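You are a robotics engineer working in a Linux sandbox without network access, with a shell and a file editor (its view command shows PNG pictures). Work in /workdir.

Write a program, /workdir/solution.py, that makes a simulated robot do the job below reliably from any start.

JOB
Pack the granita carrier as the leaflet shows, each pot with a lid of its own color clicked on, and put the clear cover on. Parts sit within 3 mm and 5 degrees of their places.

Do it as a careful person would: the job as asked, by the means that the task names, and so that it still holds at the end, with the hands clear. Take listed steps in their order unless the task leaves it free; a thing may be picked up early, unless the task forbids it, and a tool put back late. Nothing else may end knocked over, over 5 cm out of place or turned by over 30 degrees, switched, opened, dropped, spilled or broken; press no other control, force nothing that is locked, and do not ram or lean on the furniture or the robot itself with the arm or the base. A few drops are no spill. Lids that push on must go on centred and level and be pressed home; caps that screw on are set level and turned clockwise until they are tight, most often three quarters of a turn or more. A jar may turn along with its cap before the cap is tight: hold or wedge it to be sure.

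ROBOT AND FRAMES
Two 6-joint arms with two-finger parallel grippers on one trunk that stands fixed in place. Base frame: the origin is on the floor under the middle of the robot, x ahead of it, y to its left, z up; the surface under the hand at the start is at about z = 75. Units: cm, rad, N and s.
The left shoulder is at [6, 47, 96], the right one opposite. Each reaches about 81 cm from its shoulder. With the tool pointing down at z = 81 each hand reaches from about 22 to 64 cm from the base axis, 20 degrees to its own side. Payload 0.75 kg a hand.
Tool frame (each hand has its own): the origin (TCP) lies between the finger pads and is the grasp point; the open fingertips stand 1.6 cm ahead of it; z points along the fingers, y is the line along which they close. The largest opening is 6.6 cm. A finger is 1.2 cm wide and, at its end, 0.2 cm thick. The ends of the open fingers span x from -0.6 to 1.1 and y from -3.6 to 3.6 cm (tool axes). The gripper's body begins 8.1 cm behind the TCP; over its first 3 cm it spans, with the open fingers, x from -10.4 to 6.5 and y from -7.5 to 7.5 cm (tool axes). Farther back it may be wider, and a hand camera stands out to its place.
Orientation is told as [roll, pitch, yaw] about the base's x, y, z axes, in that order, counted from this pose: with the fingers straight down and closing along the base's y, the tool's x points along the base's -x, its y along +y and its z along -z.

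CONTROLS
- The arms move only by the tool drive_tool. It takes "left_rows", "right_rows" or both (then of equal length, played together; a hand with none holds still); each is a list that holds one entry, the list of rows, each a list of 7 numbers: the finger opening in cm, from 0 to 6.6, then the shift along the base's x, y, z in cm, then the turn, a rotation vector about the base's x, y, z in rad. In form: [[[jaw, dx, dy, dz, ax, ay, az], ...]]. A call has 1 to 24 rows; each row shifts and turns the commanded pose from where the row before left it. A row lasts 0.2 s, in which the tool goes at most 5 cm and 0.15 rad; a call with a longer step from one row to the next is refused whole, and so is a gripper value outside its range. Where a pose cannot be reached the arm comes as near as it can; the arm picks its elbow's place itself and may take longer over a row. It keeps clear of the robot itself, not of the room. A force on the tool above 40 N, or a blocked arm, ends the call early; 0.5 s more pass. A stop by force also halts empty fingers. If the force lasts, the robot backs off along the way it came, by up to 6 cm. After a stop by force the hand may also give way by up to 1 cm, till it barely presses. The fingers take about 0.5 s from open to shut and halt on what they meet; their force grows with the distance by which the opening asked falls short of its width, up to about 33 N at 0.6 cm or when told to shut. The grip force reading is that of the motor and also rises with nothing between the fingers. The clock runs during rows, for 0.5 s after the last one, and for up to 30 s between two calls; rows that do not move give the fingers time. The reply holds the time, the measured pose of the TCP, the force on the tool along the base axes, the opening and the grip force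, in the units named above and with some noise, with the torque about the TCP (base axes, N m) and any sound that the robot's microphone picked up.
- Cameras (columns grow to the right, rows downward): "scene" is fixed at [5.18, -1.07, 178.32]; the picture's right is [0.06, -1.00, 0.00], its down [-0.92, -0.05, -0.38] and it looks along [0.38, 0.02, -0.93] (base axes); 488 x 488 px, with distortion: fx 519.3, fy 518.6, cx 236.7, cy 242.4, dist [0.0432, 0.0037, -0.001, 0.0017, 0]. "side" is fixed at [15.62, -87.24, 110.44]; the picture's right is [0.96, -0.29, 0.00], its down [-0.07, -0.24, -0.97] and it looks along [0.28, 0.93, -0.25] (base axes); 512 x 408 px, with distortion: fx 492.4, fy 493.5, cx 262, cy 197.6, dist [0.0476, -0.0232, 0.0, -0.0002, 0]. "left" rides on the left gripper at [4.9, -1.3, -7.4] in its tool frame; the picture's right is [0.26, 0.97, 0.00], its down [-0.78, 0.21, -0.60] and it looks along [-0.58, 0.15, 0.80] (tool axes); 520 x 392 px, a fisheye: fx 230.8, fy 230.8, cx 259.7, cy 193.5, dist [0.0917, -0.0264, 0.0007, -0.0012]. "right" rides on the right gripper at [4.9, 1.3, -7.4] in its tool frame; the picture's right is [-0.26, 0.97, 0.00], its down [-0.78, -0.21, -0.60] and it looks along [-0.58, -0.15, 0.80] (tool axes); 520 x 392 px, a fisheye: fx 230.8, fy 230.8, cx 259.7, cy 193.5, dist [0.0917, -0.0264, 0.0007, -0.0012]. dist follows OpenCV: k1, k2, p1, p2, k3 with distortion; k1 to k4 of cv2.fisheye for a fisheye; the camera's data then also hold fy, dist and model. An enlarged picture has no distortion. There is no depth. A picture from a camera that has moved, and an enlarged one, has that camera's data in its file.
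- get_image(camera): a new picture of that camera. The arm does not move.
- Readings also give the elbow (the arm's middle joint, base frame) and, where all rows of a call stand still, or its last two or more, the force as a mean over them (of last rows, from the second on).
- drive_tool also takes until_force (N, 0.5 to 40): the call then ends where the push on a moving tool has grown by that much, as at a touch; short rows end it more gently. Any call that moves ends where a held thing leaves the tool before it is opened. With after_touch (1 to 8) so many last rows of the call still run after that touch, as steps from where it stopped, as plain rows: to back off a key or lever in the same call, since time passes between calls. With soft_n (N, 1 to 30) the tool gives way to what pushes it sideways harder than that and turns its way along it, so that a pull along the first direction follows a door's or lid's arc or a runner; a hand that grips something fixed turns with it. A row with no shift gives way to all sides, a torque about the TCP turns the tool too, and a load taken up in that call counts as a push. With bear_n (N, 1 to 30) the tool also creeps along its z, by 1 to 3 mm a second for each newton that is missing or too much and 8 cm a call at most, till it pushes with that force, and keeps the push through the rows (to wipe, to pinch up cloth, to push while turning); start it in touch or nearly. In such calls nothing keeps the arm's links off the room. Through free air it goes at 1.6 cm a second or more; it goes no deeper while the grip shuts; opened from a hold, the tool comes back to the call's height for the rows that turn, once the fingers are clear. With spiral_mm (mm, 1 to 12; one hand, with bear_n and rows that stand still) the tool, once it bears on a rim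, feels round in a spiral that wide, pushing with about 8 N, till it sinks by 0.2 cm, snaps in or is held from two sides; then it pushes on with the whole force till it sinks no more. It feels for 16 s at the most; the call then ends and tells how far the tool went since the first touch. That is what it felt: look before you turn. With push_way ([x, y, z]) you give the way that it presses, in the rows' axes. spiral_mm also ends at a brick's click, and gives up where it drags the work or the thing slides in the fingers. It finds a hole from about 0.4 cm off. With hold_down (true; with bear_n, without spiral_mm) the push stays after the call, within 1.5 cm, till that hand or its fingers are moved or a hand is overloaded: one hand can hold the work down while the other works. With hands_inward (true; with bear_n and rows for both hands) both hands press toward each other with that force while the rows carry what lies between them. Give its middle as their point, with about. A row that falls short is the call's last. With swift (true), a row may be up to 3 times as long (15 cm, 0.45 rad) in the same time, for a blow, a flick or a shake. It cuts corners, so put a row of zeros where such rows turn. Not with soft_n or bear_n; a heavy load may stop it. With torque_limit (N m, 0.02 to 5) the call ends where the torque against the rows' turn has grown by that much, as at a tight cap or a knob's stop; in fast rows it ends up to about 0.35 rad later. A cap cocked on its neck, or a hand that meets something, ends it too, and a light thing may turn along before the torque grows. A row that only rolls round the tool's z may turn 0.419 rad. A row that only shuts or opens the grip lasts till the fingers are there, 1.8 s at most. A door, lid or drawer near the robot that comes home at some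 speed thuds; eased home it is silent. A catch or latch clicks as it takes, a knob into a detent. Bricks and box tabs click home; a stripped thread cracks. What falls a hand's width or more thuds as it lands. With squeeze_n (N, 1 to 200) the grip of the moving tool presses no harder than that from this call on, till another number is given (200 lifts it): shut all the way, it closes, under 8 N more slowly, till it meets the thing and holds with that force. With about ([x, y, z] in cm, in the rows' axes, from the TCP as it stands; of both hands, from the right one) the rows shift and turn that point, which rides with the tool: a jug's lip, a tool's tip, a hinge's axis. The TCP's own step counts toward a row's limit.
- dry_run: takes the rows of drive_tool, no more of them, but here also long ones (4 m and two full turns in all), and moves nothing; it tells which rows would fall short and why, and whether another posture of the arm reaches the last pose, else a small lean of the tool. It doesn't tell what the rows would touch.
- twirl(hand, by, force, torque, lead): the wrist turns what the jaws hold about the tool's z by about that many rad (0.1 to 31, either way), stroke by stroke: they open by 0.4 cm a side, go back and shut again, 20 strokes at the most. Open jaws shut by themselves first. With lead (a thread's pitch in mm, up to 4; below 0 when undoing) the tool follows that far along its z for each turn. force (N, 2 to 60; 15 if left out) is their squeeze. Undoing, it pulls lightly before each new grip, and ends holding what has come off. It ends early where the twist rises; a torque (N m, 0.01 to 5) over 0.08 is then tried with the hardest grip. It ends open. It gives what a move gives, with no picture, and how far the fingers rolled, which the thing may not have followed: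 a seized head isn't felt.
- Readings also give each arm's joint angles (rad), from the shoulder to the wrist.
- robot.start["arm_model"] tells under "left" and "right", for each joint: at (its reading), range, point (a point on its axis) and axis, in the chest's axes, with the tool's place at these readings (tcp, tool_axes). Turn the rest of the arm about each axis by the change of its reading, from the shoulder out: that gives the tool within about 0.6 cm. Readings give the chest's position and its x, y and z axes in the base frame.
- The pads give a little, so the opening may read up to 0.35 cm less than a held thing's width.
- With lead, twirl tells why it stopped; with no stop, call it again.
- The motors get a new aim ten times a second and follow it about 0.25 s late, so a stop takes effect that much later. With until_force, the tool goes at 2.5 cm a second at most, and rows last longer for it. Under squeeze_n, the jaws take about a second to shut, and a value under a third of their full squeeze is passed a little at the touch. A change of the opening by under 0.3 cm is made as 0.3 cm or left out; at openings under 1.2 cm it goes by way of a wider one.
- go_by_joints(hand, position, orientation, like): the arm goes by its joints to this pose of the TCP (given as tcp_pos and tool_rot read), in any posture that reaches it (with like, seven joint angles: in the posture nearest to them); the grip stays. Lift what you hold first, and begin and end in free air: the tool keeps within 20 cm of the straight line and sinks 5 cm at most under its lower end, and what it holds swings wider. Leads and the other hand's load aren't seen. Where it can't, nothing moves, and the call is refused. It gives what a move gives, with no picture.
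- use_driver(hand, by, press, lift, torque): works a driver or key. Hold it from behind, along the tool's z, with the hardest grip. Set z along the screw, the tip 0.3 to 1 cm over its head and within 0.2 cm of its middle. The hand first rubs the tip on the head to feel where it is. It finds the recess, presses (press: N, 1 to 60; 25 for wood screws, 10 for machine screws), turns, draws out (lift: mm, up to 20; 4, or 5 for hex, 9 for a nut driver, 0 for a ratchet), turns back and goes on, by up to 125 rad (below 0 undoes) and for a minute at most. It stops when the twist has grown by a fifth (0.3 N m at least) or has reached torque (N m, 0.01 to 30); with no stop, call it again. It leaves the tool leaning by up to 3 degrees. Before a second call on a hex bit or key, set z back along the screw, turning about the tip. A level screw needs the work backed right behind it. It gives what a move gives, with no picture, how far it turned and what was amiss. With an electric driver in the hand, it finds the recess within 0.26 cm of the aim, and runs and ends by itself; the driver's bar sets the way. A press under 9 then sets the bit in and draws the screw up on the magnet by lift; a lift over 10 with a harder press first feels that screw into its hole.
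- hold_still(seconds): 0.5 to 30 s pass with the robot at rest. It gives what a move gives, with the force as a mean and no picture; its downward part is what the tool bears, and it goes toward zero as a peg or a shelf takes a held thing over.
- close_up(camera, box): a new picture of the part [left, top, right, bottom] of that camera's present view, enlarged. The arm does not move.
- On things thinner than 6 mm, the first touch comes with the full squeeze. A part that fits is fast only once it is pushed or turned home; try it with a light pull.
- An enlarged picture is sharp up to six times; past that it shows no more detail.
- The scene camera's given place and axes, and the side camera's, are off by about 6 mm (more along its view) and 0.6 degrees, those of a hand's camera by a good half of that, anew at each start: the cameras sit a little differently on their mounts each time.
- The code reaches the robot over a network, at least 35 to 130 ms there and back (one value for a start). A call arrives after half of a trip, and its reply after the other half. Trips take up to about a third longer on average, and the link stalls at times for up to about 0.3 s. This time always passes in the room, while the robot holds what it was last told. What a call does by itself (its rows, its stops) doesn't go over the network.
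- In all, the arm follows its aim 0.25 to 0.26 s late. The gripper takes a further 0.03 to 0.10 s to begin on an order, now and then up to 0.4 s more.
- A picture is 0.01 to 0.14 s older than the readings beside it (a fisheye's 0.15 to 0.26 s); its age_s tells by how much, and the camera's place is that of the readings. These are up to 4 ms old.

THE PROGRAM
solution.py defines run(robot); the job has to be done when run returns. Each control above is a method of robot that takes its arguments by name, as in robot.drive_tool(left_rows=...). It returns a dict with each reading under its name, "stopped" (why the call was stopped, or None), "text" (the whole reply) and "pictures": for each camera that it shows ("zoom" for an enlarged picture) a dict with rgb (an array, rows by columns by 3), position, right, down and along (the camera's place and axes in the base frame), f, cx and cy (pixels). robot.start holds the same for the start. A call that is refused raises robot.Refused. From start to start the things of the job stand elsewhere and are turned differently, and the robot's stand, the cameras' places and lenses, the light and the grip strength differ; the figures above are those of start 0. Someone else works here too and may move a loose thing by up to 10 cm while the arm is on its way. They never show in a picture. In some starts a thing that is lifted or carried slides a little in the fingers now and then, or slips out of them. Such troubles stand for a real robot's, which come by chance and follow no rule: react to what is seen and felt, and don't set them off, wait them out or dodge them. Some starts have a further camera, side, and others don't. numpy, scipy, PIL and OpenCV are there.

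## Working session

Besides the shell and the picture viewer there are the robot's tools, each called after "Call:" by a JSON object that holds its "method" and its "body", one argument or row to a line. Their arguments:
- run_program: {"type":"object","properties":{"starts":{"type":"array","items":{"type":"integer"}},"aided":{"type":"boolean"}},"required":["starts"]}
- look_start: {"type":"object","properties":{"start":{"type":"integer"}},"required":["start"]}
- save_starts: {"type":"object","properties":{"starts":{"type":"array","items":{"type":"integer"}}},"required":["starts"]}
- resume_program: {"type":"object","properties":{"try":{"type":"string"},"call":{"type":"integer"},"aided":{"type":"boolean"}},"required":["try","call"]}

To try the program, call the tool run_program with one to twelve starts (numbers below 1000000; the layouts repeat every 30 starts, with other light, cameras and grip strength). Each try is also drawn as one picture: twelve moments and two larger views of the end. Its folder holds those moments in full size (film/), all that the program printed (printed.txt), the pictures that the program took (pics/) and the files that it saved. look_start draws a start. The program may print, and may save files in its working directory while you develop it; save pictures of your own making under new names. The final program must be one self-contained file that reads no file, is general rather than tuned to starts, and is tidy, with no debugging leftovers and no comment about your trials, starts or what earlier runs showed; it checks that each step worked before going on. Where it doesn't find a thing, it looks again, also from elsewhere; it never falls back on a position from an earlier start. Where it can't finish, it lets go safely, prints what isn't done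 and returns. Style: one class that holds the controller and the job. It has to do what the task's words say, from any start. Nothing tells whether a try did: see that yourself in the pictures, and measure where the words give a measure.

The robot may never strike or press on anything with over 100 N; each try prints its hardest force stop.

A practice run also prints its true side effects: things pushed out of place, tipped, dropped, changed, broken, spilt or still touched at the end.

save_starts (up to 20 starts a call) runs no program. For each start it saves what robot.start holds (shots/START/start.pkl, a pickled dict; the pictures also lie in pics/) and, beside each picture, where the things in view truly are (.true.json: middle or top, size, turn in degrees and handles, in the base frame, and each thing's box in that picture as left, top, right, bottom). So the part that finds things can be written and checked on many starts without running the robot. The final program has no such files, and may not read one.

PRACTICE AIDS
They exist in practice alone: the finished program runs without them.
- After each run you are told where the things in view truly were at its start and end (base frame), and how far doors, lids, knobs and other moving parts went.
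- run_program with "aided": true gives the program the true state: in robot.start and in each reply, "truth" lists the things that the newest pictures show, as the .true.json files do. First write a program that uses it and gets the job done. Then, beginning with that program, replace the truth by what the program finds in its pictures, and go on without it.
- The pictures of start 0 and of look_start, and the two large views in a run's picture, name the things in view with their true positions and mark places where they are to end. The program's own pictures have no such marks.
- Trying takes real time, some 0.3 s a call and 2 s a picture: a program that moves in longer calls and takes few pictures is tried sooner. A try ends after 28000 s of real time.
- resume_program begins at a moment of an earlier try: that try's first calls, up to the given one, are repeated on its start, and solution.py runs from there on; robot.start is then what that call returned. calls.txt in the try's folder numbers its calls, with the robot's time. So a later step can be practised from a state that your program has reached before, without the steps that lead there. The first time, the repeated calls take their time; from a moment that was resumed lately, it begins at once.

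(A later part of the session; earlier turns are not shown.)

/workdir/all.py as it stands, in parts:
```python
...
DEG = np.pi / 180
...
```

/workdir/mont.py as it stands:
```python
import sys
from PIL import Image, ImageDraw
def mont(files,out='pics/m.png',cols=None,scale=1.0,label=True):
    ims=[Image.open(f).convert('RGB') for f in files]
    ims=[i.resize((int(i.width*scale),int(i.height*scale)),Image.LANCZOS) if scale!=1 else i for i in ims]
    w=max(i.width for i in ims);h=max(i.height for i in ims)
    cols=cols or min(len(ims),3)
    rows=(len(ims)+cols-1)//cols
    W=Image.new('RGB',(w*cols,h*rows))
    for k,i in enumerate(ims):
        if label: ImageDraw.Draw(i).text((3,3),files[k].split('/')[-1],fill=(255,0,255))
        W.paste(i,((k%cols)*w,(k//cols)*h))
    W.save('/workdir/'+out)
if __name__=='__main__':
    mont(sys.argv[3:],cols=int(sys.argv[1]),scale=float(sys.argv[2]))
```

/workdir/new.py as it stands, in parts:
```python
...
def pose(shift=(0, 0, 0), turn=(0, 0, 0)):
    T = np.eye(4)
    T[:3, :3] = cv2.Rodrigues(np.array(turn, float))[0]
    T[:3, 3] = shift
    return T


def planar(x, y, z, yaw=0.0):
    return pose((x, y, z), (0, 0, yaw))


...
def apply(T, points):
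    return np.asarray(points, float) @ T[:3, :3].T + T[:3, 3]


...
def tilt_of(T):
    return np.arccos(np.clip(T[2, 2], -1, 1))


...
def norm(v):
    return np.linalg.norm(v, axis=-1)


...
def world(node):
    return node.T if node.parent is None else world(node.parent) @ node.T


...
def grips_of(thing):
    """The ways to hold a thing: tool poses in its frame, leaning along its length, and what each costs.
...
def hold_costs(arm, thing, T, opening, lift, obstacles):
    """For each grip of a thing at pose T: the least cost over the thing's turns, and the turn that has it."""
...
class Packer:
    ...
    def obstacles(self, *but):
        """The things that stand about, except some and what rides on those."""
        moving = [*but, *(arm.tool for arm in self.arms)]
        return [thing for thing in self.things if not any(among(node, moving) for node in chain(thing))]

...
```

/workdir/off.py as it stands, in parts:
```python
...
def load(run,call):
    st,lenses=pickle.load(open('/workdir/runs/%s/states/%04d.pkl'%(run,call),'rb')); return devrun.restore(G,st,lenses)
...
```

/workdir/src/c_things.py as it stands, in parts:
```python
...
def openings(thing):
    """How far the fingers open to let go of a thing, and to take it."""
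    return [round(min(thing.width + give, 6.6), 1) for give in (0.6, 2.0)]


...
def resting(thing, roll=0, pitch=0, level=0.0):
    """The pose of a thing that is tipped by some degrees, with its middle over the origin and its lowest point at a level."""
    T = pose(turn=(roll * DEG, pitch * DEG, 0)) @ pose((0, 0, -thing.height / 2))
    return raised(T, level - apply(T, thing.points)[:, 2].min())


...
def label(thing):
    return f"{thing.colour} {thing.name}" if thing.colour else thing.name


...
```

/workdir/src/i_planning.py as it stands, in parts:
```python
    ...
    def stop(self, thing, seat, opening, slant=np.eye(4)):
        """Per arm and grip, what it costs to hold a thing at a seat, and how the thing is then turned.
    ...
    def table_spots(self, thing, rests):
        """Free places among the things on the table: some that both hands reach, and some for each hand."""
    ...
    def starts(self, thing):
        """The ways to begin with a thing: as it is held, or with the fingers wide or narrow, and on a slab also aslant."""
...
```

```bash
cd /workdir; cat src/h_looking.py; cat src/f_paths.py
```

```text
    # ------------------------------------------------------------------------
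    # Looking
    # ------------------------------------------------------------------------

    def picture(self, camera):
        view = make_view(self.robot.get_image(camera=camera.name)["pictures"][camera.name], camera)
        view.tint = camera.tint = table_tint(view) if camera.tint is None else camera.tint
        return view

    def zoom(self, camera, points, margin=1.25):
        """An enlarged picture of the part of a camera's view that holds some points."""
        lens = camera.lens
        uv = np.clip(pixels(lens, points), 0, lens.size)
        half = np.clip(margin * np.ptp(uv, axis=0).max() / 2, lens.size[0] / 12, lens.size.min() / 2)
        middle = np.clip((uv.min(0) + uv.max(0)) / 2, half, lens.size - half)
        box = [int(round(edge)) for edge in np.r_[middle - half, middle + half]]
        view = make_view(self.robot.close_up(camera=camera.name, box=box)["pictures"]["zoom"], camera)
        view.tint = camera.tint
        return view

    def side_views(self, points):
        """Enlarged pictures from the parked hands' cameras, each with a pose of its own that is found by the carrier."""
        views = []
        for arm in self.arms:
            if arm.parked and not arm.held and in_picture(arm.camera.lens, pixels(arm.camera.lens, points)).all():
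                view = self.zoom(arm.camera, points, 1.1)
                view.camera = frame(world(arm.camera), name="aside")
                result = fit([view], [self.carrier], self.in_sight(), [(view.camera, spread(0.3, 0.7))], (30, 15, 8, 4))
                self.note("side", result.share, gap(world(arm.camera), view.camera.T))
                views += [view] if result.share[0] > 0.6 else []
        return views

    def in_sight(self):
        """All that can hide something from a camera."""
        return self.things + [part for arm in self.arms for part in (arm.tool, *arm.tips, *arm.roots, *arm.limbs)]

    def place(self, view, thing, T, astray, reaches):
        """Fits a thing at about a pose, on the table or astray, to a view, and rates the outcome from 0 to 1.

        The dividers in the rack tell which way round it stands. Till the cameras are calibrated,
        the carrier may also seem raised or tilted.
        """
        thing.T, things = T, self.in_sight()
        riders = [other for other in self.things if other.parent is thing is self.rack]
        play = sliding(thing, 1.5, 10) + spread([0, 0, 1], [0.6, 0.6, 0]) * (thing is self.carrier and not self.steps)
        result = fit([view], [thing, *riders], things, [(thing, tumbling(thing) if astray else play)], reaches)
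        if thing.name == "leaflet":
            rating = result.share[0] * (0.2 + 0.8 * (sorted(read_layout(view, thing)) == sorted(2 * FLAVOURS)))
        else:
            colours = judge(view, thing, things)
            visible = min(1, colours.visible / (0.2 if thing is self.carrier else 0.5))
            rating = colours.match * (1 - colours.spill) * result.share[0] * visible
            rating *= 0.4 + 0.6 * result.share[1:].mean() if riders else 1
        overlap = any(clearance(world(other), other.points, [thing])[0] < -1.8
                      or other.name == thing.name and norm(gap(world(other), thing.T)[:3]) < 1.5
                      for other in self.obstacles(thing))
        return Record(T=thing.T, astray=astray, rating=0 if overlap else rating * (0.8 if astray else 1), corners=mark(thing))

    def fallen(self, view, thing):
        """Poses in which a thing may be astray: as the view suggests them, and in the empty seats of its kind."""
        rests, back = landings(thing), inverse(self.carrier.T)
        poses = [T for rest in rests for T in guesses(view, thing, self.in_sight(), 2, rest)
                 if apply(T, thing.points)[:, 2].min() < TABLE + 1 or (abs(apply(back, T[:3, 3])[:2]) < (13, 9)).all()]
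        return poses + [raised(world(seat), 0.2) for step in self.steps for seat in step
                        if rests and seat.name == thing.name and seat.filled is None]

    def seek(self, view, thing):
        """Looks in a view for a thing, also where it was or fallen over, and makes sure of it in an enlarged picture."""
        best, thing.T = Record(T=thing.T, astray=False, rating=0.38 if thing is self.carrier else 0.3), NOWHERE
        poses = guesses(view, thing, self.in_sight(), 7) + ([] if thing.lost else [best.T])
        if thing.name == "pot" and self.steps:
            poses += guesses(view, thing, self.in_sight(), 2, POT_LYING)
        strays = self.fallen(view, thing) if thing.lost and self.steps else []
        options = [self.place(view, thing, T, astray, (6, 3)) for astray, some in enumerate((poses, strays)) for T in some]
        options.sort(key=lambda option: -option.rating)
        while options and best.rating < 0.55 and options[0].rating > 0.05:
            close = [one for one in options if norm(one.corners.mean(0) - options[0].corners.mean(0)) < 3.5]
            options = [one for one in options if not among(one, close)]
            detail = self.zoom(view.camera, np.vstack([one.corners for one in close]))
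            best = max([best] + [self.place(detail, thing, one.T, one.astray, (20, 10, 5, 3)) for one in close],
                       key=lambda option: option.rating)
        thing.T, thing.astray, thing.lost = best.T, best.astray, best.T is NOWHERE
        if thing.name in PACKS and thing.astray:
            take_stance(thing)
        if thing is self.carrier and not thing.lost:
            thing.T = planar(*best.T[:2, 3], TABLE, yaw_of(best.T))
            if view.camera is self.scene:
                self.scene.T = thing.T @ inverse(best.T) @ self.scene.T
        self.note("seek", label(thing), is_lying(thing), best.rating, best.T[:2, 3], yaw_of(best.T) / DEG, *([] if not thing.astray else ["ASTRAY", thing.stance, thing.T[2, 3], tilt_of(thing.T) / DEG]))

    def missed(self, view):
        """The things on the table that a view shows to be gone from their places."""
        things, unclear = self.in_sight(), [self.leaflet, self.carrier] if self.covered() else [self.leaflet]
        colours = [(thing, judge(view, thing, things)) for thing in self.on_table() if not among(thing, unclear)]
        return [thing for thing, seen in colours if seen.shown > 40 and seen.visible > 0.2 and seen.match < 0.45]

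    def covered(self):
        return self.all_of("cover")[0].parent is self.carrier

    def views_of_table(self):
        """Views in which to look for things: from the scene camera, and then from each hand."""
        for arm in self.arms:
            self.park(arm)
        yield self.picture(self.scene)
        for arm in self.arms:
            if not arm.held:
                self.move(arm, [pose((20, 57 * arm.side, 108)) @ leaning(0, 0)], 4.5)
                arm.parked = False
        yield self.picture(self.scene)
        for arm, (x, y) in itertools.product(self.arms, ((30, 30), (42, 12))):
            if not arm.held:
                self.travel(arm, pose((x, y * arm.side, TABLE + 22)) @ leaning(-0.5 * arm.side, 15 * DEG))
                yield self.picture(arm.camera)

    def survey(self, thorough=False):
        """Makes sure where everything stands, and looks for what is lost or has been moved; if thorough, for everything."""
        for view in self.views_of_table():
            doubtful = self.on_table() if thorough else [self.carrier]
            overall, thorough = view.camera is self.scene, False
            for thing in self.missed(view) + [thing for thing in self.things if thing.astray] if overall else ():
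                lose(thing)
            for thing in self.things:
                if thing.lost or overall and among(thing, doubtful) and not (thing is self.carrier and self.covered()):
                    self.seek(view, thing)
            if not any(thing.lost for thing in self.things):
                return
        if self.carrier.lost or self.leaflet.lost:
            raise Failed("the carrier and the leaflet are not both to be found")

    def all_of(self, name, colour=None):
        return [thing for thing in self.things if thing.name == name and colour in (None, thing.colour)]

    def on_table(self):
        return [thing for thing in self.things if not (thing.parent or thing.lost)]

    def find_fingers(self, arm):
        """Finds how the hand's camera sits on its mount, from its pictures of the fingertips."""
        views, tips = [], []
        for opening in (3.0, 6.6):
            self.set_jaw(arm, opening, 4)
            ends = apply(arm.tool.T, [(0, s * 5, z) for s in SIGNS for z in (-2, 2)])
            views.append(self.zoom(arm.camera, ends, 1.1))
            tips.append([frame(part.T, arm.tool, shape=part.shape) for part in arm.tips + arm.roots])
        for view, parts in zip(views, tips):
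            view.only = parts
        fit(views, tips[0][:2] + tips[1][:2], [], [(arm.camera, spread(0.35, 0.4))], (25, 14, 8, 4))

    def sight_carrier(self, arm):
        """Measures where the hand's camera truly is, against the carrier."""
        view, things, believed = self.picture(arm.camera), self.in_sight(), arm.tool.T
        starts = [believed]
        if len(arm.sightings) < 2:
            others = [thing for thing in things if thing is not self.carrier]
            starts += [self.carrier.T @ inverse(T) @ believed for T in guesses(view, self.carrier, others, 1)
                       if abs(wrapped(yaw_of(T) - yaw_of(self.carrier.T))) < 0.5]
        outcomes = []
        for arm.tool.T in starts:
            fit([view], [self.carrier], things, [(arm.tool, spread(1.0, 4))], (30, 20, 12, 5, 3))
            result = fit([view], [self.carrier], things, [(arm.camera, spread(0, 0)), (arm.tool, spread(3, 10))], (3,))
            outcomes.append(Record(q=arm.q, tool=inverse(self.carrier.T) @ arm.tool.T, share=result.share[0],
                                   information=result.information[6:, 6:]))
        arm.tool.T = believed
        return max(outcomes, key=lambda outcome: outcome.share)

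    def calibrate(self, arm):
        """Finds by how much each joint's reading is off, from views of the carrier in different postures."""
        for turn, lean, back, height in LOOKOUTS:
            spot = self.carrier.T[:3, 3]
            heading = np.arctan2(*(spot - arm.shoulder)[1::-1]) + arm.side * turn * DEG
            T = pose(spot + (-back * np.cos(heading), -back * np.sin(heading), height)) @ leaning(heading, lean * DEG)
            self.travel(arm, within_reach(arm.shoulder, T))
            sighting = self.sight_carrier(arm)
            self.note("sighting", sighting.share)
            if sighting.share > 0.5:
                arm.sightings.append(sighting)
                self.solve_offsets()
        if len(arm.sightings) < 4:
            raise Failed(f"the {arm.hand} hand's camera has too few views of the carrier")

    def solve_offsets(self):
        """The joints' offsets, the cameras' mounts and the carrier's place that best explain all sightings."""
        scale = np.r_[1.5, 1.5, 1.5 * DEG, np.tile(np.r_[np.full(6, 1.5 * DEG), spread(0.04, 0.15)], 2)]
        origin = self.carrier.T

        def misfits(x):
            values = x * scale
            carrier = nudged(origin, np.r_[values[:2], 0, 0, 0, values[2]])
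            rows = [x]
            for arm, own in zip(self.arms, values[3:].reshape(2, 12)):
                for seen in arm.sightings:
                    tool = forward(arm.shoulder, seen.q + own[:6]) @ pose(own[6:9], own[9:])
                    doubt = np.linalg.inv(seen.information) + np.diag(spread(0.05, 0.15) ** 2)
                    rows.append(np.linalg.solve(np.linalg.cholesky(doubt), twist(inverse(carrier @ seen.tool) @ tool)))
            return np.concatenate(rows)

        result = least_squares(misfits, np.zeros(len(scale)), loss="soft_l1", f_scale=2.0, max_nfev=25)
        values = result.x * scale
        self.carrier.T = nudged(origin, np.r_[values[:2], 0, 0, 0, values[2]])
        for arm, own in zip(self.arms, values[3:].reshape(2, 12)):
            arm.offsets = own[:6]
            self.place_arm(arm, forward(arm.shoulder, arm.q))
        self.debug = values, result.fun[len(scale):].reshape(-1, 6)

    def tie_scene(self, before):
        """Corrects the scene camera, and all that it found, now that the hands have told where the carrier is."""
        shift = self.carrier.T @ inverse(before)
        self.scene.T = shift @ self.scene.T
        view = self.zoom(self.scene, mark(self.carrier))
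        if fit([view], [self.carrier], self.in_sight(), [(self.scene, spread(0.7, 0.7))], (8, 4, 3)).share[0] < 0.6:
            raise Failed("the carrier has moved")
        for thing in self.on_table():
            thing.T = thing.T if thing is self.carrier else shift @ thing.T
        self.survey(thorough=True)

    def observe(self, arm, views, targets, free, reaches):
        """Corrects the hand's pose, and some free frames, by the outlines of targets in fresh views."""
        cameras = [(view.camera, spread(0.2, 0.2)) for view in views if view.camera.name == "aside"]
        result = fit(views, targets, self.in_sight(), [(arm.tool, spread(0.15, 0.35)), *free, *cameras], reaches)
        arm.fix = arm.tool.T @ inverse(arm.reckoned)
        return result


# ----------------------------------------------------------------------------
# Paths
# ----------------------------------------------------------------------------

LEVER = np.array([1, 1, 1, 10, 10, 10])

# Views of the carrier for calibration: turn from the shoulder's bearing, lean, distance back, height
LOOKOUTS = ((0, 15, 14, 19), (0, 0, 17, 12), (-45, 10, 11, 15), (-35, 35, 12, 12), (0, 35, 10, 11),
            (40, 30, 10, 11), (45, 10, 14, 14))
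FULL_REACH = 59.4


def load_of(q):
    """The share of its greatest load that the shoulder bears."""
    return max(0.64 * np.sin(q[1] + 0.196) + 0.36 * np.sin(q[1] + q[2]), 0.0)


def sag(q):
    """By how much the motors' aim has to lead the joints against the arm's weight."""
    return np.array([0, -25.5 * load_of(q), -7, 0, -1.2, 0]) / 1000


def friction_play(q):
    """How far the aim can go to either side of that before a joint follows."""
    return np.array([2.8, 4 + 13.3 * load_of(q), 6.4, 2.4, 2.6, 2.4]) / 1000


def within_reach(shoulder, T, reach=57.5):
    """The tool pose, drawn level toward the shoulder as far as is needed to reach it."""
    away = wrist_of(T) - shoulder
    excess = max(norm(away[:2]) - np.sqrt(max(reach ** 2 - away[2] ** 2, 0)), 0)
    return pose(np.r_[-excess * away[:2] / norm(away[:2]), 0]) @ T


def unrolled(T, bearing):
    """The tool pose, turned about the vertical so that its wrist needs no roll for an arm that has this bearing."""
    return pose(turn=(0, 0, bearing - yaw_of(T @ pose(turn=(0, 0, np.pi / 2))) + np.pi / 2)) @ T


def half_way(shoulder, A, B, detour):
    """A pose between two others, nearer to the shoulder, in which the wrist is not rolled."""
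    wrist = (wrist_of(A) + wrist_of(B)) / 2
    bearing = np.arctan2(*(wrist - shoulder)[1::-1])
    T = unrolled(A, bearing)
    T[:3, 3] = wrist - detour * np.array([np.cos(bearing), np.sin(bearing), 0]) + HAND_LENGTH * T[:3, 2]
    return T


def sweep(waypoints, pitch):
    """Tool poses along a path on which the wrist goes straight from each waypoint to the next."""
    poses = [waypoints[0]]
    for A, B in zip(waypoints, waypoints[1:]):
        shift, turn = wrist_of(B) - wrist_of(A), gap(A, B)[3:]
        count = int(max(norm(B[:3, 3] - A[:3, 3]) / pitch, norm(turn) / (0.035 * pitch))) + 1
        for share in np.arange(1, count + 1) / count:
            T = pose(turn=share * turn) @ A
            T[:3, 3] = wrist_of(A) + share * shift + HAND_LENGTH * T[:3, 2]
            poses.append(T)
    return np.array(poses)


def grips_of(thing):
    """The ways to hold a thing: tool poses in its frame, leaning along its length, and what each costs.

    A pot that has fallen over can also be taken from its side or its foot,
    and one at the very end of the arm's reach a little short of its middle.
    """
    if is_held(thing):
        return inverse(thing.T)[None], np.zeros(1)
    grips, costs = [], []
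    ways = [(lean, spot, 0.2 * (spot / 6) ** 2) for lean in np.r_[0:61:7.5] for spot in thing.spots]
    if thing.name == "pot":
        ways += [(lean, 0, 0) for lean in range(75, 136, 15)] + [(56, 0.5, 3), (56, 1.0, 5)]
    ends = finger_tip(1)[0].vertices[finger_tip(1)[0].vertices[:, 2] > 0]
    for lean, spot, cost in ways:
        T = pose((-spot, 0, 0)) @ leaning(0, lean * DEG) @ pose(-PAD)
        grips.append(raised(T, thing.tips - apply(T, ends)[:, 2].min()))
        costs.append(0.5 * (min(lean, 60) / 45) ** 2 + cost)
    return np.array(grips), np.array(costs)


def tipped(T, angles):
    """The poses of a held thing when it has turned in the fingers by some angles (degrees)."""
    return [pose(PAD, (0, angle * DEG, 0)) @ pose(-PAD) @ T for angle in angles]


def swing(thing):
    """Points, in the tool's frame, that a held thing may reach: it tips the more the farther from its middle it is held."""
    angle = 6 + 3 * abs(apply(inverse(thing.T), PAD)[0])
    return np.vstack([apply(T, thing.points) for T in tipped(thing.T, (-angle, angle))])


def turns_of(thing):
    """The turns about its own axis that leave a thing as it looks."""
    return np.array([pose(turn=(0, 0, yaw)) for yaw in np.arange(0, 2 * np.pi - 1e-6, thing.period or 10 * DEG)])


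def posture_cost(arm, tools, lift):
    """How awkward tool poses, and a straight lift from them, are for an arm; infinite where it can't do them."""
    q = joints_for(arm.shoulder, tools) - arm.offsets
    away = wrist_of(tools) - arm.shoulder
    stretch = np.maximum(norm(away), norm(away + (0, 0, lift)))
    cost = ((np.maximum(stretch - 52, 0) / 7) ** 2 + (np.maximum(stretch - 57, 0) / 2) ** 2
            + 0.05 * (q[..., 3] ** 2 + q[..., 5] ** 2) + np.interp(q[..., 4], (0.25, 0.42, 0.6), (3, 0.55, 0)))
    able = (stretch < FULL_REACH) & (q > JOINT_LOW).all(-1) & (q < JOINT_HIGH).all(-1) & (q[..., 4] > 0.25)
    return np.where(able & (tools[..., 2, 2] < -np.cos(70 * DEG)), cost, np.inf)


def hold_costs(arm, thing, T, opening, lift, obstacles):
    """For each grip of a thing at pose T: the least cost over the thing's turns, and the turn that has it."""
    tools = (T @ turns_of(thing))[None] @ grips_of(thing)[0][:, None]
    cost = posture_cost(arm, tools, lift)
    cost[(tools[..., 2, :3] @ hand_points(opening).T + tools[..., 2, 3:]).min(-1) < TABLE + 0.2] = np.inf
    able = np.isfinite(cost)
    if able.any() and obstacles:
        room = clearance(tools[able], hand_points(opening), obstacles, 1.2)
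        room = np.minimum(room, clearance(raised(tools[able], 3), hand_points(opening)[::2], obstacles, 1.2))
        cost[able] += np.where(room > 0.15, 2 * (1 - room / 1.2) ** 2, np.inf)
    return cost.min(1), turns_of(thing)[cost.argmin(1)]
```

```bash
cd /workdir; cat src/j_handling.py
```

```text
    # ------------------------------------------------------------------------
    # Taking and placing
    # ------------------------------------------------------------------------

    def hover(self, arm, T, height):
        return within_reach(arm.shoulder, raised(T, height), FULL_REACH - 0.1)

    def descend(self, arm, goal, point, step, steer=0.6, push=0.5):
        """Lowers a point of the tool in steps, straight above where it is in the goal pose, till it is there or rests.

        It rests when it has stayed behind its aim by push (cm). Returns how far above the goal it is.
        """
        bias, owed = arm.bias, 0.0
        for _ in range(40):
            error = apply(goal, point) - apply(arm.tool.T, point)
            if error[2] > -0.08 or owed > push:
                break
            drop, aim = min(step, 0.2) if owed > 0.2 else np.clip(-error[2], 0.15, step), arm.aim[2, 3]
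            if self.nudge(arm, np.r_[np.clip(steer * error[:2], -0.6 * drop, 0.6 * drop), -drop], point):
                break
            sunk = apply(goal, point)[2] - error[2] - apply(arm.tool.T, point)[2]
            owed = max(0.0, owed + np.clip(aim - arm.aim[2, 3], 0, drop) - 1.3 * sunk)
            bias = bias if owed > 0.1 else arm.bias
        arm.bias = bias
        return apply(arm.tool.T, point)[2] - apply(goal, point)[2]

    def locate(self, arm, thing):
        """Finds with the hand's camera exactly where a thing stands that the hand is about to take."""
        base, view = chain(thing)[-1], self.picture(arm.camera)
        views = [view]
        if thing.astray:
            free, targets = [(thing, tumbling(thing))], [thing]
            views.append(self.zoom(self.scene, mark(thing), 1.6))
        elif base is thing or not thing.period or thing.name == "cover":
            mover = thing if thing.name == "cover" else base
            free, targets = [(mover, sliding(mover, 0.6, 4 * (mover is thing)))], [thing]
        else:
            free = [(base, sliding(base, 0.6, 4)), (thing, spread([0.3, 0.05, 0], [4, 0, 0.5]))]
            targets = [base, thing]
        arm.tool.T = arm.reckoned
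        result = self.observe(arm, views, targets, free, (24, 12, 6, 3))
        if result.share[0] < 0.35:
            raise Failed(f"the {label(base)} is not where it was")
        gone = [other for other in self.missed(view)
                if norm(gap(arm.tool.T, other.T)[:2]) < 20 and not among(other, [self.rack, *self.doubted])]
        if gone:
            self.doubted += gone
            raise Failed(f"the {label(gone[0])} seems to have been moved")

    def grip(self, leg):
        """Goes to a thing, along its own axis if it leans, and closes the fingers on it."""
        arm, thing = leg.arm, leg.thing

        def grasp(height=0.0):
            T = world(thing)
            if is_lying(thing):
                return raised(T, height) @ leg.turn @ leg.grip
            upright = planar(*apply(T, (0, 0, thing.tips))[:2], T[2, 3], yaw_of(T))
            return (T if thing.astray else upright) @ pose((0, 0, height)) @ leg.turn @ leg.grip

        arm.jaw, depth = leg.opening, grip_depth(thing)
        self.travel(arm, self.hover(arm, grasp(depth + 4), 0))
        self.locate(arm, thing)
        self.move(arm, [self.hover(arm, grasp(depth + 0.8), 0)], 1.2)
        self.locate(arm, thing)
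        if thing.astray:
            for height in np.arange(depth + 0.5, 0, -0.3):
                self.align(arm, grasp(height), PAD)
        elif leg.opening < thing.width + 1.2:
            self.align(arm, grasp(depth + 0.2), PAD)
        if self.descend(arm, grasp(), PAD, 0.7, 0.8) > 0.5:
            raise Failed(f"the fingers met something beside the {label(thing)}")
        self.set_jaw(arm, 0, 6, squeeze_n=thing.squeeze)
        offset = apply(inverse(arm.tool.T), apply(grasp(), PAD)) - PAD
        self.note("gripped", offset, arm.width)
        if not self.grips(arm, thing):
            raise Failed(f"the fingers did not close on the {label(thing)}")
        thing.T, thing.parent, arm.held = pose(offset * [1, 0, 1]) @ inverse(leg.grip), arm.tool, thing
        thing.astray = False

    @staticmethod
    def grips(arm, thing):
        return -min(0.45, 0.6 * thing.width) < arm.width - thing.width < 0.3

    def watch(self, arm, seat):
        """Measures where the hand is against the seat, and how the held thing lies in the fingers."""
        thing, bases = arm.held, chain(seat.parent)[::-1]
        if not self.grips(arm, thing):
            raise Failed(f"the {label(thing)} has slipped out")
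        views = [self.picture(arm.camera)]
        free = list(zip(bases, (STAYING if thing.name == "cover" else SHIFTING, spread([0.06, 0.06, 0], 0))))
        if bases:
            points = np.r_[mark(bases[0]), mark(thing)]
            views.append(self.zoom(self.scene, points))
            if seat.parent is self.carrier and is_slab(thing):
                views += self.side_views(points)
            if self.observe(arm, views, bases, free, (20, 10, 5)).share[0] < (0.25 if thing.name == "cover" else 0.45):
                raise Failed(f"the {label(bases[0])} is not where it was")
        play, outcomes = spread([0.12, 0.08, 0.12], [2, 1.2, 2 * (thing.period > 0)]), []
        believed = thing.T
        slid = [believed @ pose(shift) for shift in ((0, 0, -1.2), (1.2, 0, 0), (-1.2, 0, 0))]
        for thing.T in tipped(believed, (0, 12, -12, 24, -24)) + slid:
            find_slide(views, thing, self.in_sight())
            result = fit(views, [thing], self.in_sight(), [(thing, play)], (6,))
            outcomes.append((result.share[0] * np.sqrt(result.found[0]) * (1 if outcomes else 1.35), thing.T))
            if result.share[0] > 0.76 and len(outcomes) == 1:
                break
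        thing.T = max(outcomes, key=lambda outcome: outcome[0])[1]
        self.note("slide", twist(inverse(believed) @ thing.T), np.array([one[0] for one in outcomes]))
        if self.observe(arm, views, [thing, *bases], [(thing, play), *free], (6, 4, 3)).share[0] < 0.35:
            thing.T = believed
            raise Failed(f"the {label(thing)} can't be made out in the fingers")

    def align(self, arm, goal, point):
        """Shifts the tool till a point of it is where it is in the goal pose."""
        for _ in range(6):
            error = apply(goal, point) - apply(arm.tool.T, point)
            if norm(error[:2]) < 0.06 and error[2] > -0.2:
                break
            self.nudge(arm, np.r_[0.7 * error[:2], np.clip(0.6 * error[2], -0.4, 0.1)], point)

    @staticmethod
    def goal(leg, height=0.0):
        """The tool pose that holds the thing so far above the end of its leg."""
        return raised(world(leg.end), height) @ leg.end_turn @ inverse(leg.thing.T)

    def error(self, leg):
        """The shift and turn by which the held thing is off the end of its leg."""
        return gap(world(leg.end) @ leg.end_turn, world(leg.thing))

    def line_up(self, leg):
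        """Brings the held thing exactly over the mouth of its seat."""
        arm, depth = leg.arm, leg.end.depth
        self.move(arm, [self.goal(leg, depth + 1.4)], 1.0)
        self.watch(arm, leg.end)
        mouth = self.goal(leg, depth)
        if norm(wrist_of(mouth) - arm.shoulder) > FULL_REACH + 0.5 or joints_for(arm.shoulder, mouth)[4] < 0.18:
            raise Failed(f"the {label(leg.thing)} has turned in the fingers")
        self.move(arm, [self.goal(leg, depth + 1.4), self.goal(leg, depth + 0.7)], 0.36)
        self.align(arm, self.goal(leg, depth + 0.2), leg.thing.T[:3, 3])
        self.note("aligned", self.error(leg))

    def slide_in(self, leg):
        """Lowers the held thing into a close seat. True if it is home, or so far in that it can be let go."""
        arm, thing, depth = leg.arm, leg.thing, leg.end.depth
        self.line_up(leg)
        if self.descend(arm, self.goal(leg, max(depth - 1.0, 0)), thing.T[:3, 3], 0.16) < 0.3:
            self.descend(arm, self.goal(leg, -0.15), thing.T[:3, 3], 0.45, push=0.45)
        error = self.error(leg)
        self.note("down", error, arm.force)
        if 0.3 < error[2] < depth - 1.1:
            self.watch(arm, leg.end)
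            ends = apply(inverse(world(leg.end)) @ world(thing), [(s * thing.points[:, 0].max(), 0, 0) for s in SIGNS])
            self.note("part way", ends[0], ends[1])
            return (ends[:, 2] < depth - 0.7).all() and (abs(ends[:, 1]) < 0.25).all()
        return error[2] < (0.45 if leg.end.parent is self.rack else 0.3) and norm(error[:2]) < 0.35

    def set_in(self, leg):
        """Lowers a pot to just above the floor of its cell, since a push on the floor would make it stray."""
        arm, foot = leg.arm, leg.thing.T[:3, 3]
        self.move(arm, [self.goal(leg, leg.end.depth + 0.7)], 1.0)
        self.align(arm, self.goal(leg, leg.end.depth), foot)
        if self.descend(arm, self.goal(leg, 0.3), foot, 0.6, push=0.6) > 0.4:
            return False
        self.align(arm, self.goal(leg, 0.1), foot)
        self.note("down", self.error(leg), arm.force)
        return True

    def click_on(self, leg):
        """Sets the held lid on its pot and presses a little past the snap. The pot turns it level in the fingers."""
        arm, lid = leg.arm, leg.thing
        self.line_up(leg)
        goal, foot = self.goal(leg), lid.T[:3, 3]
        height = self.descend(arm, raised(goal, 0.1), foot, 0.16, push=0.4)
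        self.note("down", self.error(leg), arm.force)
        if height > 0.3:
            return False
        self.clicked, bias = False, arm.bias
        for _ in range(24):
            last, error = self.clicked, apply(goal, foot) - apply(arm.tool.T, foot)
            stopped = self.nudge(arm, np.r_[np.clip(error[:2], -0.25, 0.25), -0.45], foot)
            if stopped or last or arm.force[2] > 36 or error[2] > 0.5:
                break
        self.note("press", (apply(arm.tool.T, foot) - apply(goal, foot)) * 10, arm.force, self.clicked)
        lid.T, arm.bias = inverse(arm.tool.T) @ planar(*world(lid)[:3, 3], yaw_of(world(lid))), bias
        self.relax(arm)
        return self.clicked

    def centre(self, arm, pot):
        """Carries a pot, by the lid that is fast on it, to the middle of its cell."""
        foot = apply(arm.held.T, (0, 0, -LID_SEAT))
        middle = apply(self.carrier.T, (*cell_of(pot), FLOOR + 0.15))
        goal = pose(middle - apply(arm.tool.T, foot)) @ arm.tool.T
        for _ in range(3):
            rise = apply(goal, foot)[2] - apply(arm.tool.T, foot)[2]
            if rise > 0.03:
                self.nudge(arm, np.array([0, 0, min(rise + 0.1, 0.3)]), foot)
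        self.align(arm, goal, foot)
        self.note("centred", (apply(arm.tool.T, foot) - middle) * 10)
        pot.T = planar(*apply(inverse(self.carrier.T) @ arm.tool.T, foot)[:2], FLOOR)

    def put(self, leg):
        """Carries the held thing to the end of its leg and lets go of it there.

        A divider is aimed a little short: its near end slides in past an edge, where its far end would tip up.
        """
        arm, thing, seat = leg.arm, leg.thing, leg.end
        leg.end_turn = leg.end_turn @ pose((-0.035 * ("divider" in thing.name), 0, 0))
        tops = [world(other)[2, 3] + other.height for other in self.obstacles() if among(chain(seat)[-1], chain(other))]
        level, goal = world(seat)[2, 3], self.goal(leg)
        droop = level - apply(goal, swing(thing))[:, 2].min()
        self.travel(arm, self.hover(arm, goal, max([seat.depth + 1, *(tops - level)]) + max(1, 0.6 * droop)))
        self.watch(arm, seat)
        if seat.parent is None:
            self.move(arm, [self.goal(leg, 1.0)], 1.0)
            if placed := self.descend(arm, self.goal(leg, 0.3), thing.T[:3, 3], 0.35, push=0.7) < 0.4:
                self.descend(arm, self.goal(leg, -0.3), thing.T[:3, 3], 0.25, push=0.35)
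        else:
            insert = dict(pot=self.set_in, lid=self.click_on).get(thing.name, self.slide_in)
            for _ in range(3):
                if placed := insert(leg):
                    break
                self.move(arm, [raised(arm.tool.T, seat.depth + 1.0 - self.error(leg)[2])], 0.6)
        if not placed:
            raise Failed(f"the {label(thing)} did not go into place")
        if thing.name == "lid" and seat.parent:
            self.centre(arm, seat.parent)
        self.let_go(arm, seat.parent, TABLE if tilt_of(seat.T) > 1 else seat.T[2, 3])

    def let_go(self, arm, parent, level):
        """Opens the fingers and withdraws them, for a slab in the carrier a little aside to where its face shows."""
        thing, opening = arm.held, openings(arm.held)[0]
        thing.T, thing.parent, arm.held = (inverse(world(parent)) if parent else np.eye(4)) @ world(thing), parent, None
        if is_lying(thing):
            thing.T = planar(*apply(thing.T, (0, 0, 2.7))[:2], TABLE, np.arctan2(*thing.T[1::-1, 2])) @ POT_LYING
        elif parent is None:
            if thing.name in PACKS:
                take_stance(thing)
            thing.T = planar(*thing.T[:2, 3], level, yaw_of(thing.T))
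        elif not thing.period:
            thing.T = planar(0, 0, LID_SEAT) if thing.name == "lid" else planar(*thing.T[:2, 3], FLOOR)
        self.set_jaw(arm, opening, 4)
        above = self.hover(arm, arm.tool.T, grip_depth(thing) + 2.5)
        aside = within_reach(arm.shoulder, above @ pose((0, -3 * arm.side, 0)), FULL_REACH - 0.1)
        free = thing.period and clearance(aside, hand_points(round(arm.jaw, 1)), self.obstacles())[0] > 1
        self.move(arm, [above, aside] if free and parent is self.carrier else [above], 0.8)

    def inspect(self, arm, thing, seat):
        """Measures how a slab or the cover lies in its seat. Returns how high its highest end stands above its place."""
        nominal = min(seat.T @ turns_of(thing), key=lambda T: norm(gap(T, thing.T)[3:]))
        views, outcomes = [self.picture(arm.camera), self.zoom(self.scene, mark(self.carrier))], []
        if self.covered():
            self.observe(arm, views, [self.carrier], [], (6, 3))
        elif self.observe(arm, views, [self.carrier], [(self.carrier, SHIFTING)], (12, 6, 3)).share[0] < 0.45:
            raise Failed("the carrier has moved")
        else:
            views += self.side_views(mark(self.carrier))
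        for thing.T in (thing.T, *(raised(nominal, height) for height in (0, 0.7, 1.4, 2.1))):
            result = fit(views, [thing], self.in_sight(), [(thing, thing.play)], (8, 5, 3))
            outcomes.append((result.found[0] * result.share[0] ** 2, thing.T))
        thing.T = max(outcomes, key=lambda outcome: outcome[0])[1]
        self.note("RESULT", gap(nominal, thing.T), np.array([(a, 10 * gap(nominal, T)[2]) for a, T in outcomes]).ravel().round(1))
        self.show(views, [thing, self.carrier])
        return (apply(thing.T, thing.points) - apply(nominal, thing.points))[:, 2].max()

    def press_home(self, arm, thing):
        """Presses with the shut fingertips on a slab's top, toward its higher end."""
        tip = finger_tip(1)[0].vertices * [1, 0, 1]
        tip = tip[apply(arm.tool.T, tip)[:, 2].argmin()]
        top = apply(world(thing), (np.clip(100 * thing.T[2, 0], -3, 3), 0, thing.height))
        goal = pose(top - apply(arm.tool.T, tip)) @ arm.tool.T
        self.set_jaw(arm, 0, 4, squeeze_n=5)
        self.move(arm, [raised(goal, 1.0)], 0.8)
        self.align(arm, raised(goal, 0.3), tip)
        self.descend(arm, raised(goal, FLOOR - thing.T[2, 3] - 0.3), tip, 0.3, push=0.9)
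        self.note("pressed", (apply(arm.tool.T, tip) - top) * 10, arm.force)
        above = self.hover(arm, goal, 2.5)
        self.move(arm, [above], 0.8)
        self.set_jaw(arm, 3, 3, squeeze_n=200)

    def note(self, *args):
        pass

    def show(self, *args):
        pass
```

```bash
cd /workdir; cat > t80.py <<'EOF'
from off import *
P=load('056_start178',280)
for t in P.things:
    if t.name in PACKS: print(t.name,t.stance,t.astray,t.lost,world(t)[:3,3],apply(world(t),(0,0,t.height/2)),tilt_of(world(t))/DEG, t.parent and t.parent.name)
pack=[t for t in P.things if t.astray][0]
print(world(pack))
for s in P.starts(pack):
    print(s.opening); print(s.cost)
rests=[planar(0,0,0,yaw)@resting(pack,0,90) for yaw in np.arange(12)*np.pi/6]
spots=P.table_spots(pack,rests); print(len(spots))
ends=[P.stop(pack,s,openings(pack)[0]) for s in spots]
print(np.min([e.cost for e in ends],0))
print(np.arccos(-grips_of(pack)[0][:,2,2])/DEG)
EOF
python3 t80.py; ls runs/056_start178/pics | head -30
```

```text
freezer pack (0, 2, 1) 1 False [ 50.11 -17.29  77.3 ] [ 50.05 -17.82  78.01] 36.7839750805371 None
freezer pack (0, 1, 2) 0 False [ 43.14 -20.82  75.  ] [ 43.14 -20.82  78.1 ] 4.094554566467037e-06 None
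spoon packet (0, 1, 2) 0 False [ 29.86 -31.95  75.  ] [ 29.86 -31.95  77.8 ] 4.436338000413295e-06 None
[[  0.99   0.08  -0.07  50.11]
 [ -0.1    0.8   -0.6  -17.29]
 [  0.01   0.6    0.8   77.3 ]
 [  0.     0.     0.     1.  ]]
6.6
[[inf inf inf inf inf inf inf inf inf inf inf inf inf inf inf inf inf inf]
 [inf inf inf inf inf inf inf inf inf inf inf inf inf inf inf inf inf inf]]
6.6
[[inf inf inf inf inf inf inf inf inf inf inf inf inf inf inf inf inf inf]
 [inf inf inf inf inf inf inf inf inf inf inf inf inf inf inf inf inf inf]]
48
[[ inf  inf  inf  inf  inf  inf  inf 0.05 0.05 0.05 0.05 0.05 0.05 0.02 0.01 0.01 0.01 0.01]
 [ inf  inf  inf  inf  inf  inf  inf 0.05 0.04 0.02 0.   0.   0.   0.   0.   0.   0.   0.  ]]
[ 0.   0.   7.5  7.5 15.  15.  22.5 22.5 30.  30.  37.5 37.5 45.  45.  52.5 52.5 60.  60. ]
286_scene.json
286_scene.png
287_zoom.json
287_zoom.png
288_zoom.json
288_zoom.png
289_zoom.json
289_zoom.png
290_zoom.json
290_zoom.png
291_zoom.json
291_zoom.png
292_zoom.json
292_zoom.png
293_zoom.json
293_zoom.png
294_zoom.json
294_zoom.png
295_zoom.json
295_zoom.png
296_zoom.json
296_zoom.png
297_zoom.json
297_zoom.png
298_zoom.json
298_zoom.png
300_zoom.json
300_zoom.png
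301_zoom.json
301_zoom.png
```

```bash
cd /workdir; cat > t80.py <<'EOF'
from off import *
P=load('056_start178',280)
pack=[t for t in P.things if t.astray][0]
def show(T):
    print('all')
    obs=P.obstacles(pack)
    near=[o for o in obs if norm(world(o)[:2,3]-T[:2,3])<28]
    for name,os_ in [('none',[])]+[(label(o),[o]) for o in near]:
        print(name); 
        for arm in P.arms: print('  ',hold_costs(arm,pack,T,6.6,3,os_)[0])
show(world(pack))
T=pose((49.9,-18.2,77.4))@pose(turn=(0,0,-6*DEG))@pose(turn=(32*DEG,0,0))@pose((0,0,-0.89))
show(T)
EOF
python3 t80.py; python3 mont.py 2 1 runs/056_start178/pics/286_scene.png runs/056_start178/pics/290_zoom.png
```

```text
all
none
   [inf inf inf inf inf inf inf inf inf inf inf inf inf inf inf inf inf inf]
   [0.05 0.05 0.2  0.26 1.06 1.24 2.82 2.86 2.96 2.79  inf 1.24 0.78 0.71 0.68 0.68  inf  inf]
carrier
   [inf inf inf inf inf inf inf inf inf inf inf inf inf inf inf inf inf inf]
   [0.35 0.36 0.51 0.57 1.36 1.54 3.13 3.17 3.26 3.09  inf 1.55 1.08 1.02 0.98 0.98  inf  inf]
rack
   [inf inf inf inf inf inf inf inf inf inf inf inf inf inf inf inf inf inf]
   [0.05 0.05 0.2  0.26 1.06 1.24 2.82 2.86 2.96 2.79  inf 1.24 0.78 0.71 0.68 0.68  inf  inf]
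leaflet
   [inf inf inf inf inf inf inf inf inf inf inf inf inf inf inf inf inf inf]
   [0.05 0.05 0.2  0.26 1.06 1.24 2.82 2.86 2.96 2.79  inf 1.24 0.78 0.71 0.68 0.68  inf  inf]
freezer pack
   [inf inf inf inf inf inf inf inf inf inf inf inf inf inf inf inf inf inf]
   [0.81 0.49 0.49 0.49  inf  inf  inf  inf  inf  inf  inf  inf  inf  inf  inf  inf  inf  inf]
cover
   [inf inf inf inf inf inf inf inf inf inf inf inf inf inf inf inf inf inf]
   [inf inf inf inf inf inf inf inf inf inf inf inf inf inf inf inf inf inf]
spoon packet
   [inf inf inf inf inf inf inf inf inf inf inf inf inf inf inf inf inf inf]
   [0.05 0.05 0.2  0.26 1.06 1.24 2.82 2.86 2.96 2.79  inf 1.24 0.78 0.71 0.68 0.68  inf  inf]
long divider
   [inf inf inf inf inf inf inf inf inf inf inf inf inf inf inf inf inf inf]
   [0.05 0.05 0.2  0.26 1.06 1.24 2.82 2.86 2.96 2.79  inf 1.24 0.78 0.71 0.68 0.68  inf  inf]
short divider
   [inf inf inf inf inf inf inf inf inf inf inf inf inf inf inf inf inf inf]
   [0.05 0.05 0.2  0.26 1.06 1.24 2.82 2.86 2.96 2.79  inf 1.24 0.78 0.71 0.68 0.68  inf  inf]
short divider
   [inf inf inf inf inf inf inf inf inf inf inf inf inf inf inf inf inf inf]
   [0.05 0.05 0.2  0.26 1.06 1.24 2.82 2.86 2.96 2.79  inf 1.24 0.78 0.71 0.68 0.68  inf  inf]
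all
none
   [inf inf inf inf inf inf inf inf inf inf inf inf inf inf inf inf inf inf]
   [0.03 0.03 0.24 0.3  1.61 1.85  inf  inf 1.13 1.75 2.31 2.03 0.93 0.87 0.7  0.69  inf  inf]
carrier
   [inf inf inf inf inf inf inf inf inf inf inf inf inf inf inf inf inf inf]
   [0.48 0.48 0.69 0.76 2.05 2.3   inf  inf 1.7  2.32 2.76 2.48 1.43 1.37 1.32 1.32  inf  inf]
rack
   [inf inf inf inf inf inf inf inf inf inf inf inf inf inf inf inf inf inf]
   [0.03 0.03 0.24 0.3  1.61 1.85  inf  inf 1.13 1.75 2.31 2.03 0.93 0.87 0.7  0.69  inf  inf]
leaflet
   [inf inf inf inf inf inf inf inf inf inf inf inf inf inf inf inf inf inf]
   [0.03 0.03 0.24 0.3  1.61 1.85  inf  inf 1.13 1.75 2.31 2.03 0.93 0.87 0.7  0.69  inf  inf]
freezer pack
   [inf inf inf inf inf inf inf inf inf inf inf inf inf inf inf inf inf inf]
   [ inf  inf  inf  inf  inf  inf  inf  inf 1.13 1.75  inf  inf  inf  inf  inf  inf  inf  inf]
cover
   [inf inf inf inf inf inf inf inf inf inf inf inf inf inf inf inf inf inf]
   [inf inf inf inf inf inf inf inf inf inf inf inf inf inf inf inf inf inf]
spoon packet
   [inf inf inf inf inf inf inf inf inf inf inf inf inf inf inf inf inf inf]
   [0.03 0.03 0.24 0.3  1.61 1.85  inf  inf 1.13 1.75 2.31 2.03 0.93 0.87 0.7  0.69  inf  inf]
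long divider
   [inf inf inf inf inf inf inf inf inf inf inf inf inf inf inf inf inf inf]
   [0.03 0.03 0.24 0.3  1.61 1.85  inf  inf 1.13 1.75 2.31 2.03 0.93 0.87 0.7  0.69  inf  inf]
short divider
   [inf inf inf inf inf inf inf inf inf inf inf inf inf inf inf inf inf inf]
   [0.03 0.03 0.24 0.3  1.61 1.85  inf  inf 1.13 1.75 2.31 2.03 0.93 0.87 0.7  0.69  inf  inf]
short divider
   [inf inf inf inf inf inf inf inf inf inf inf inf inf inf inf inf inf inf]
   [0.03 0.03 0.24 0.3  1.61 1.85  inf  inf 1.13 1.75 2.31 2.03 0.93 0.87 0.7  0.69  inf  inf]
```

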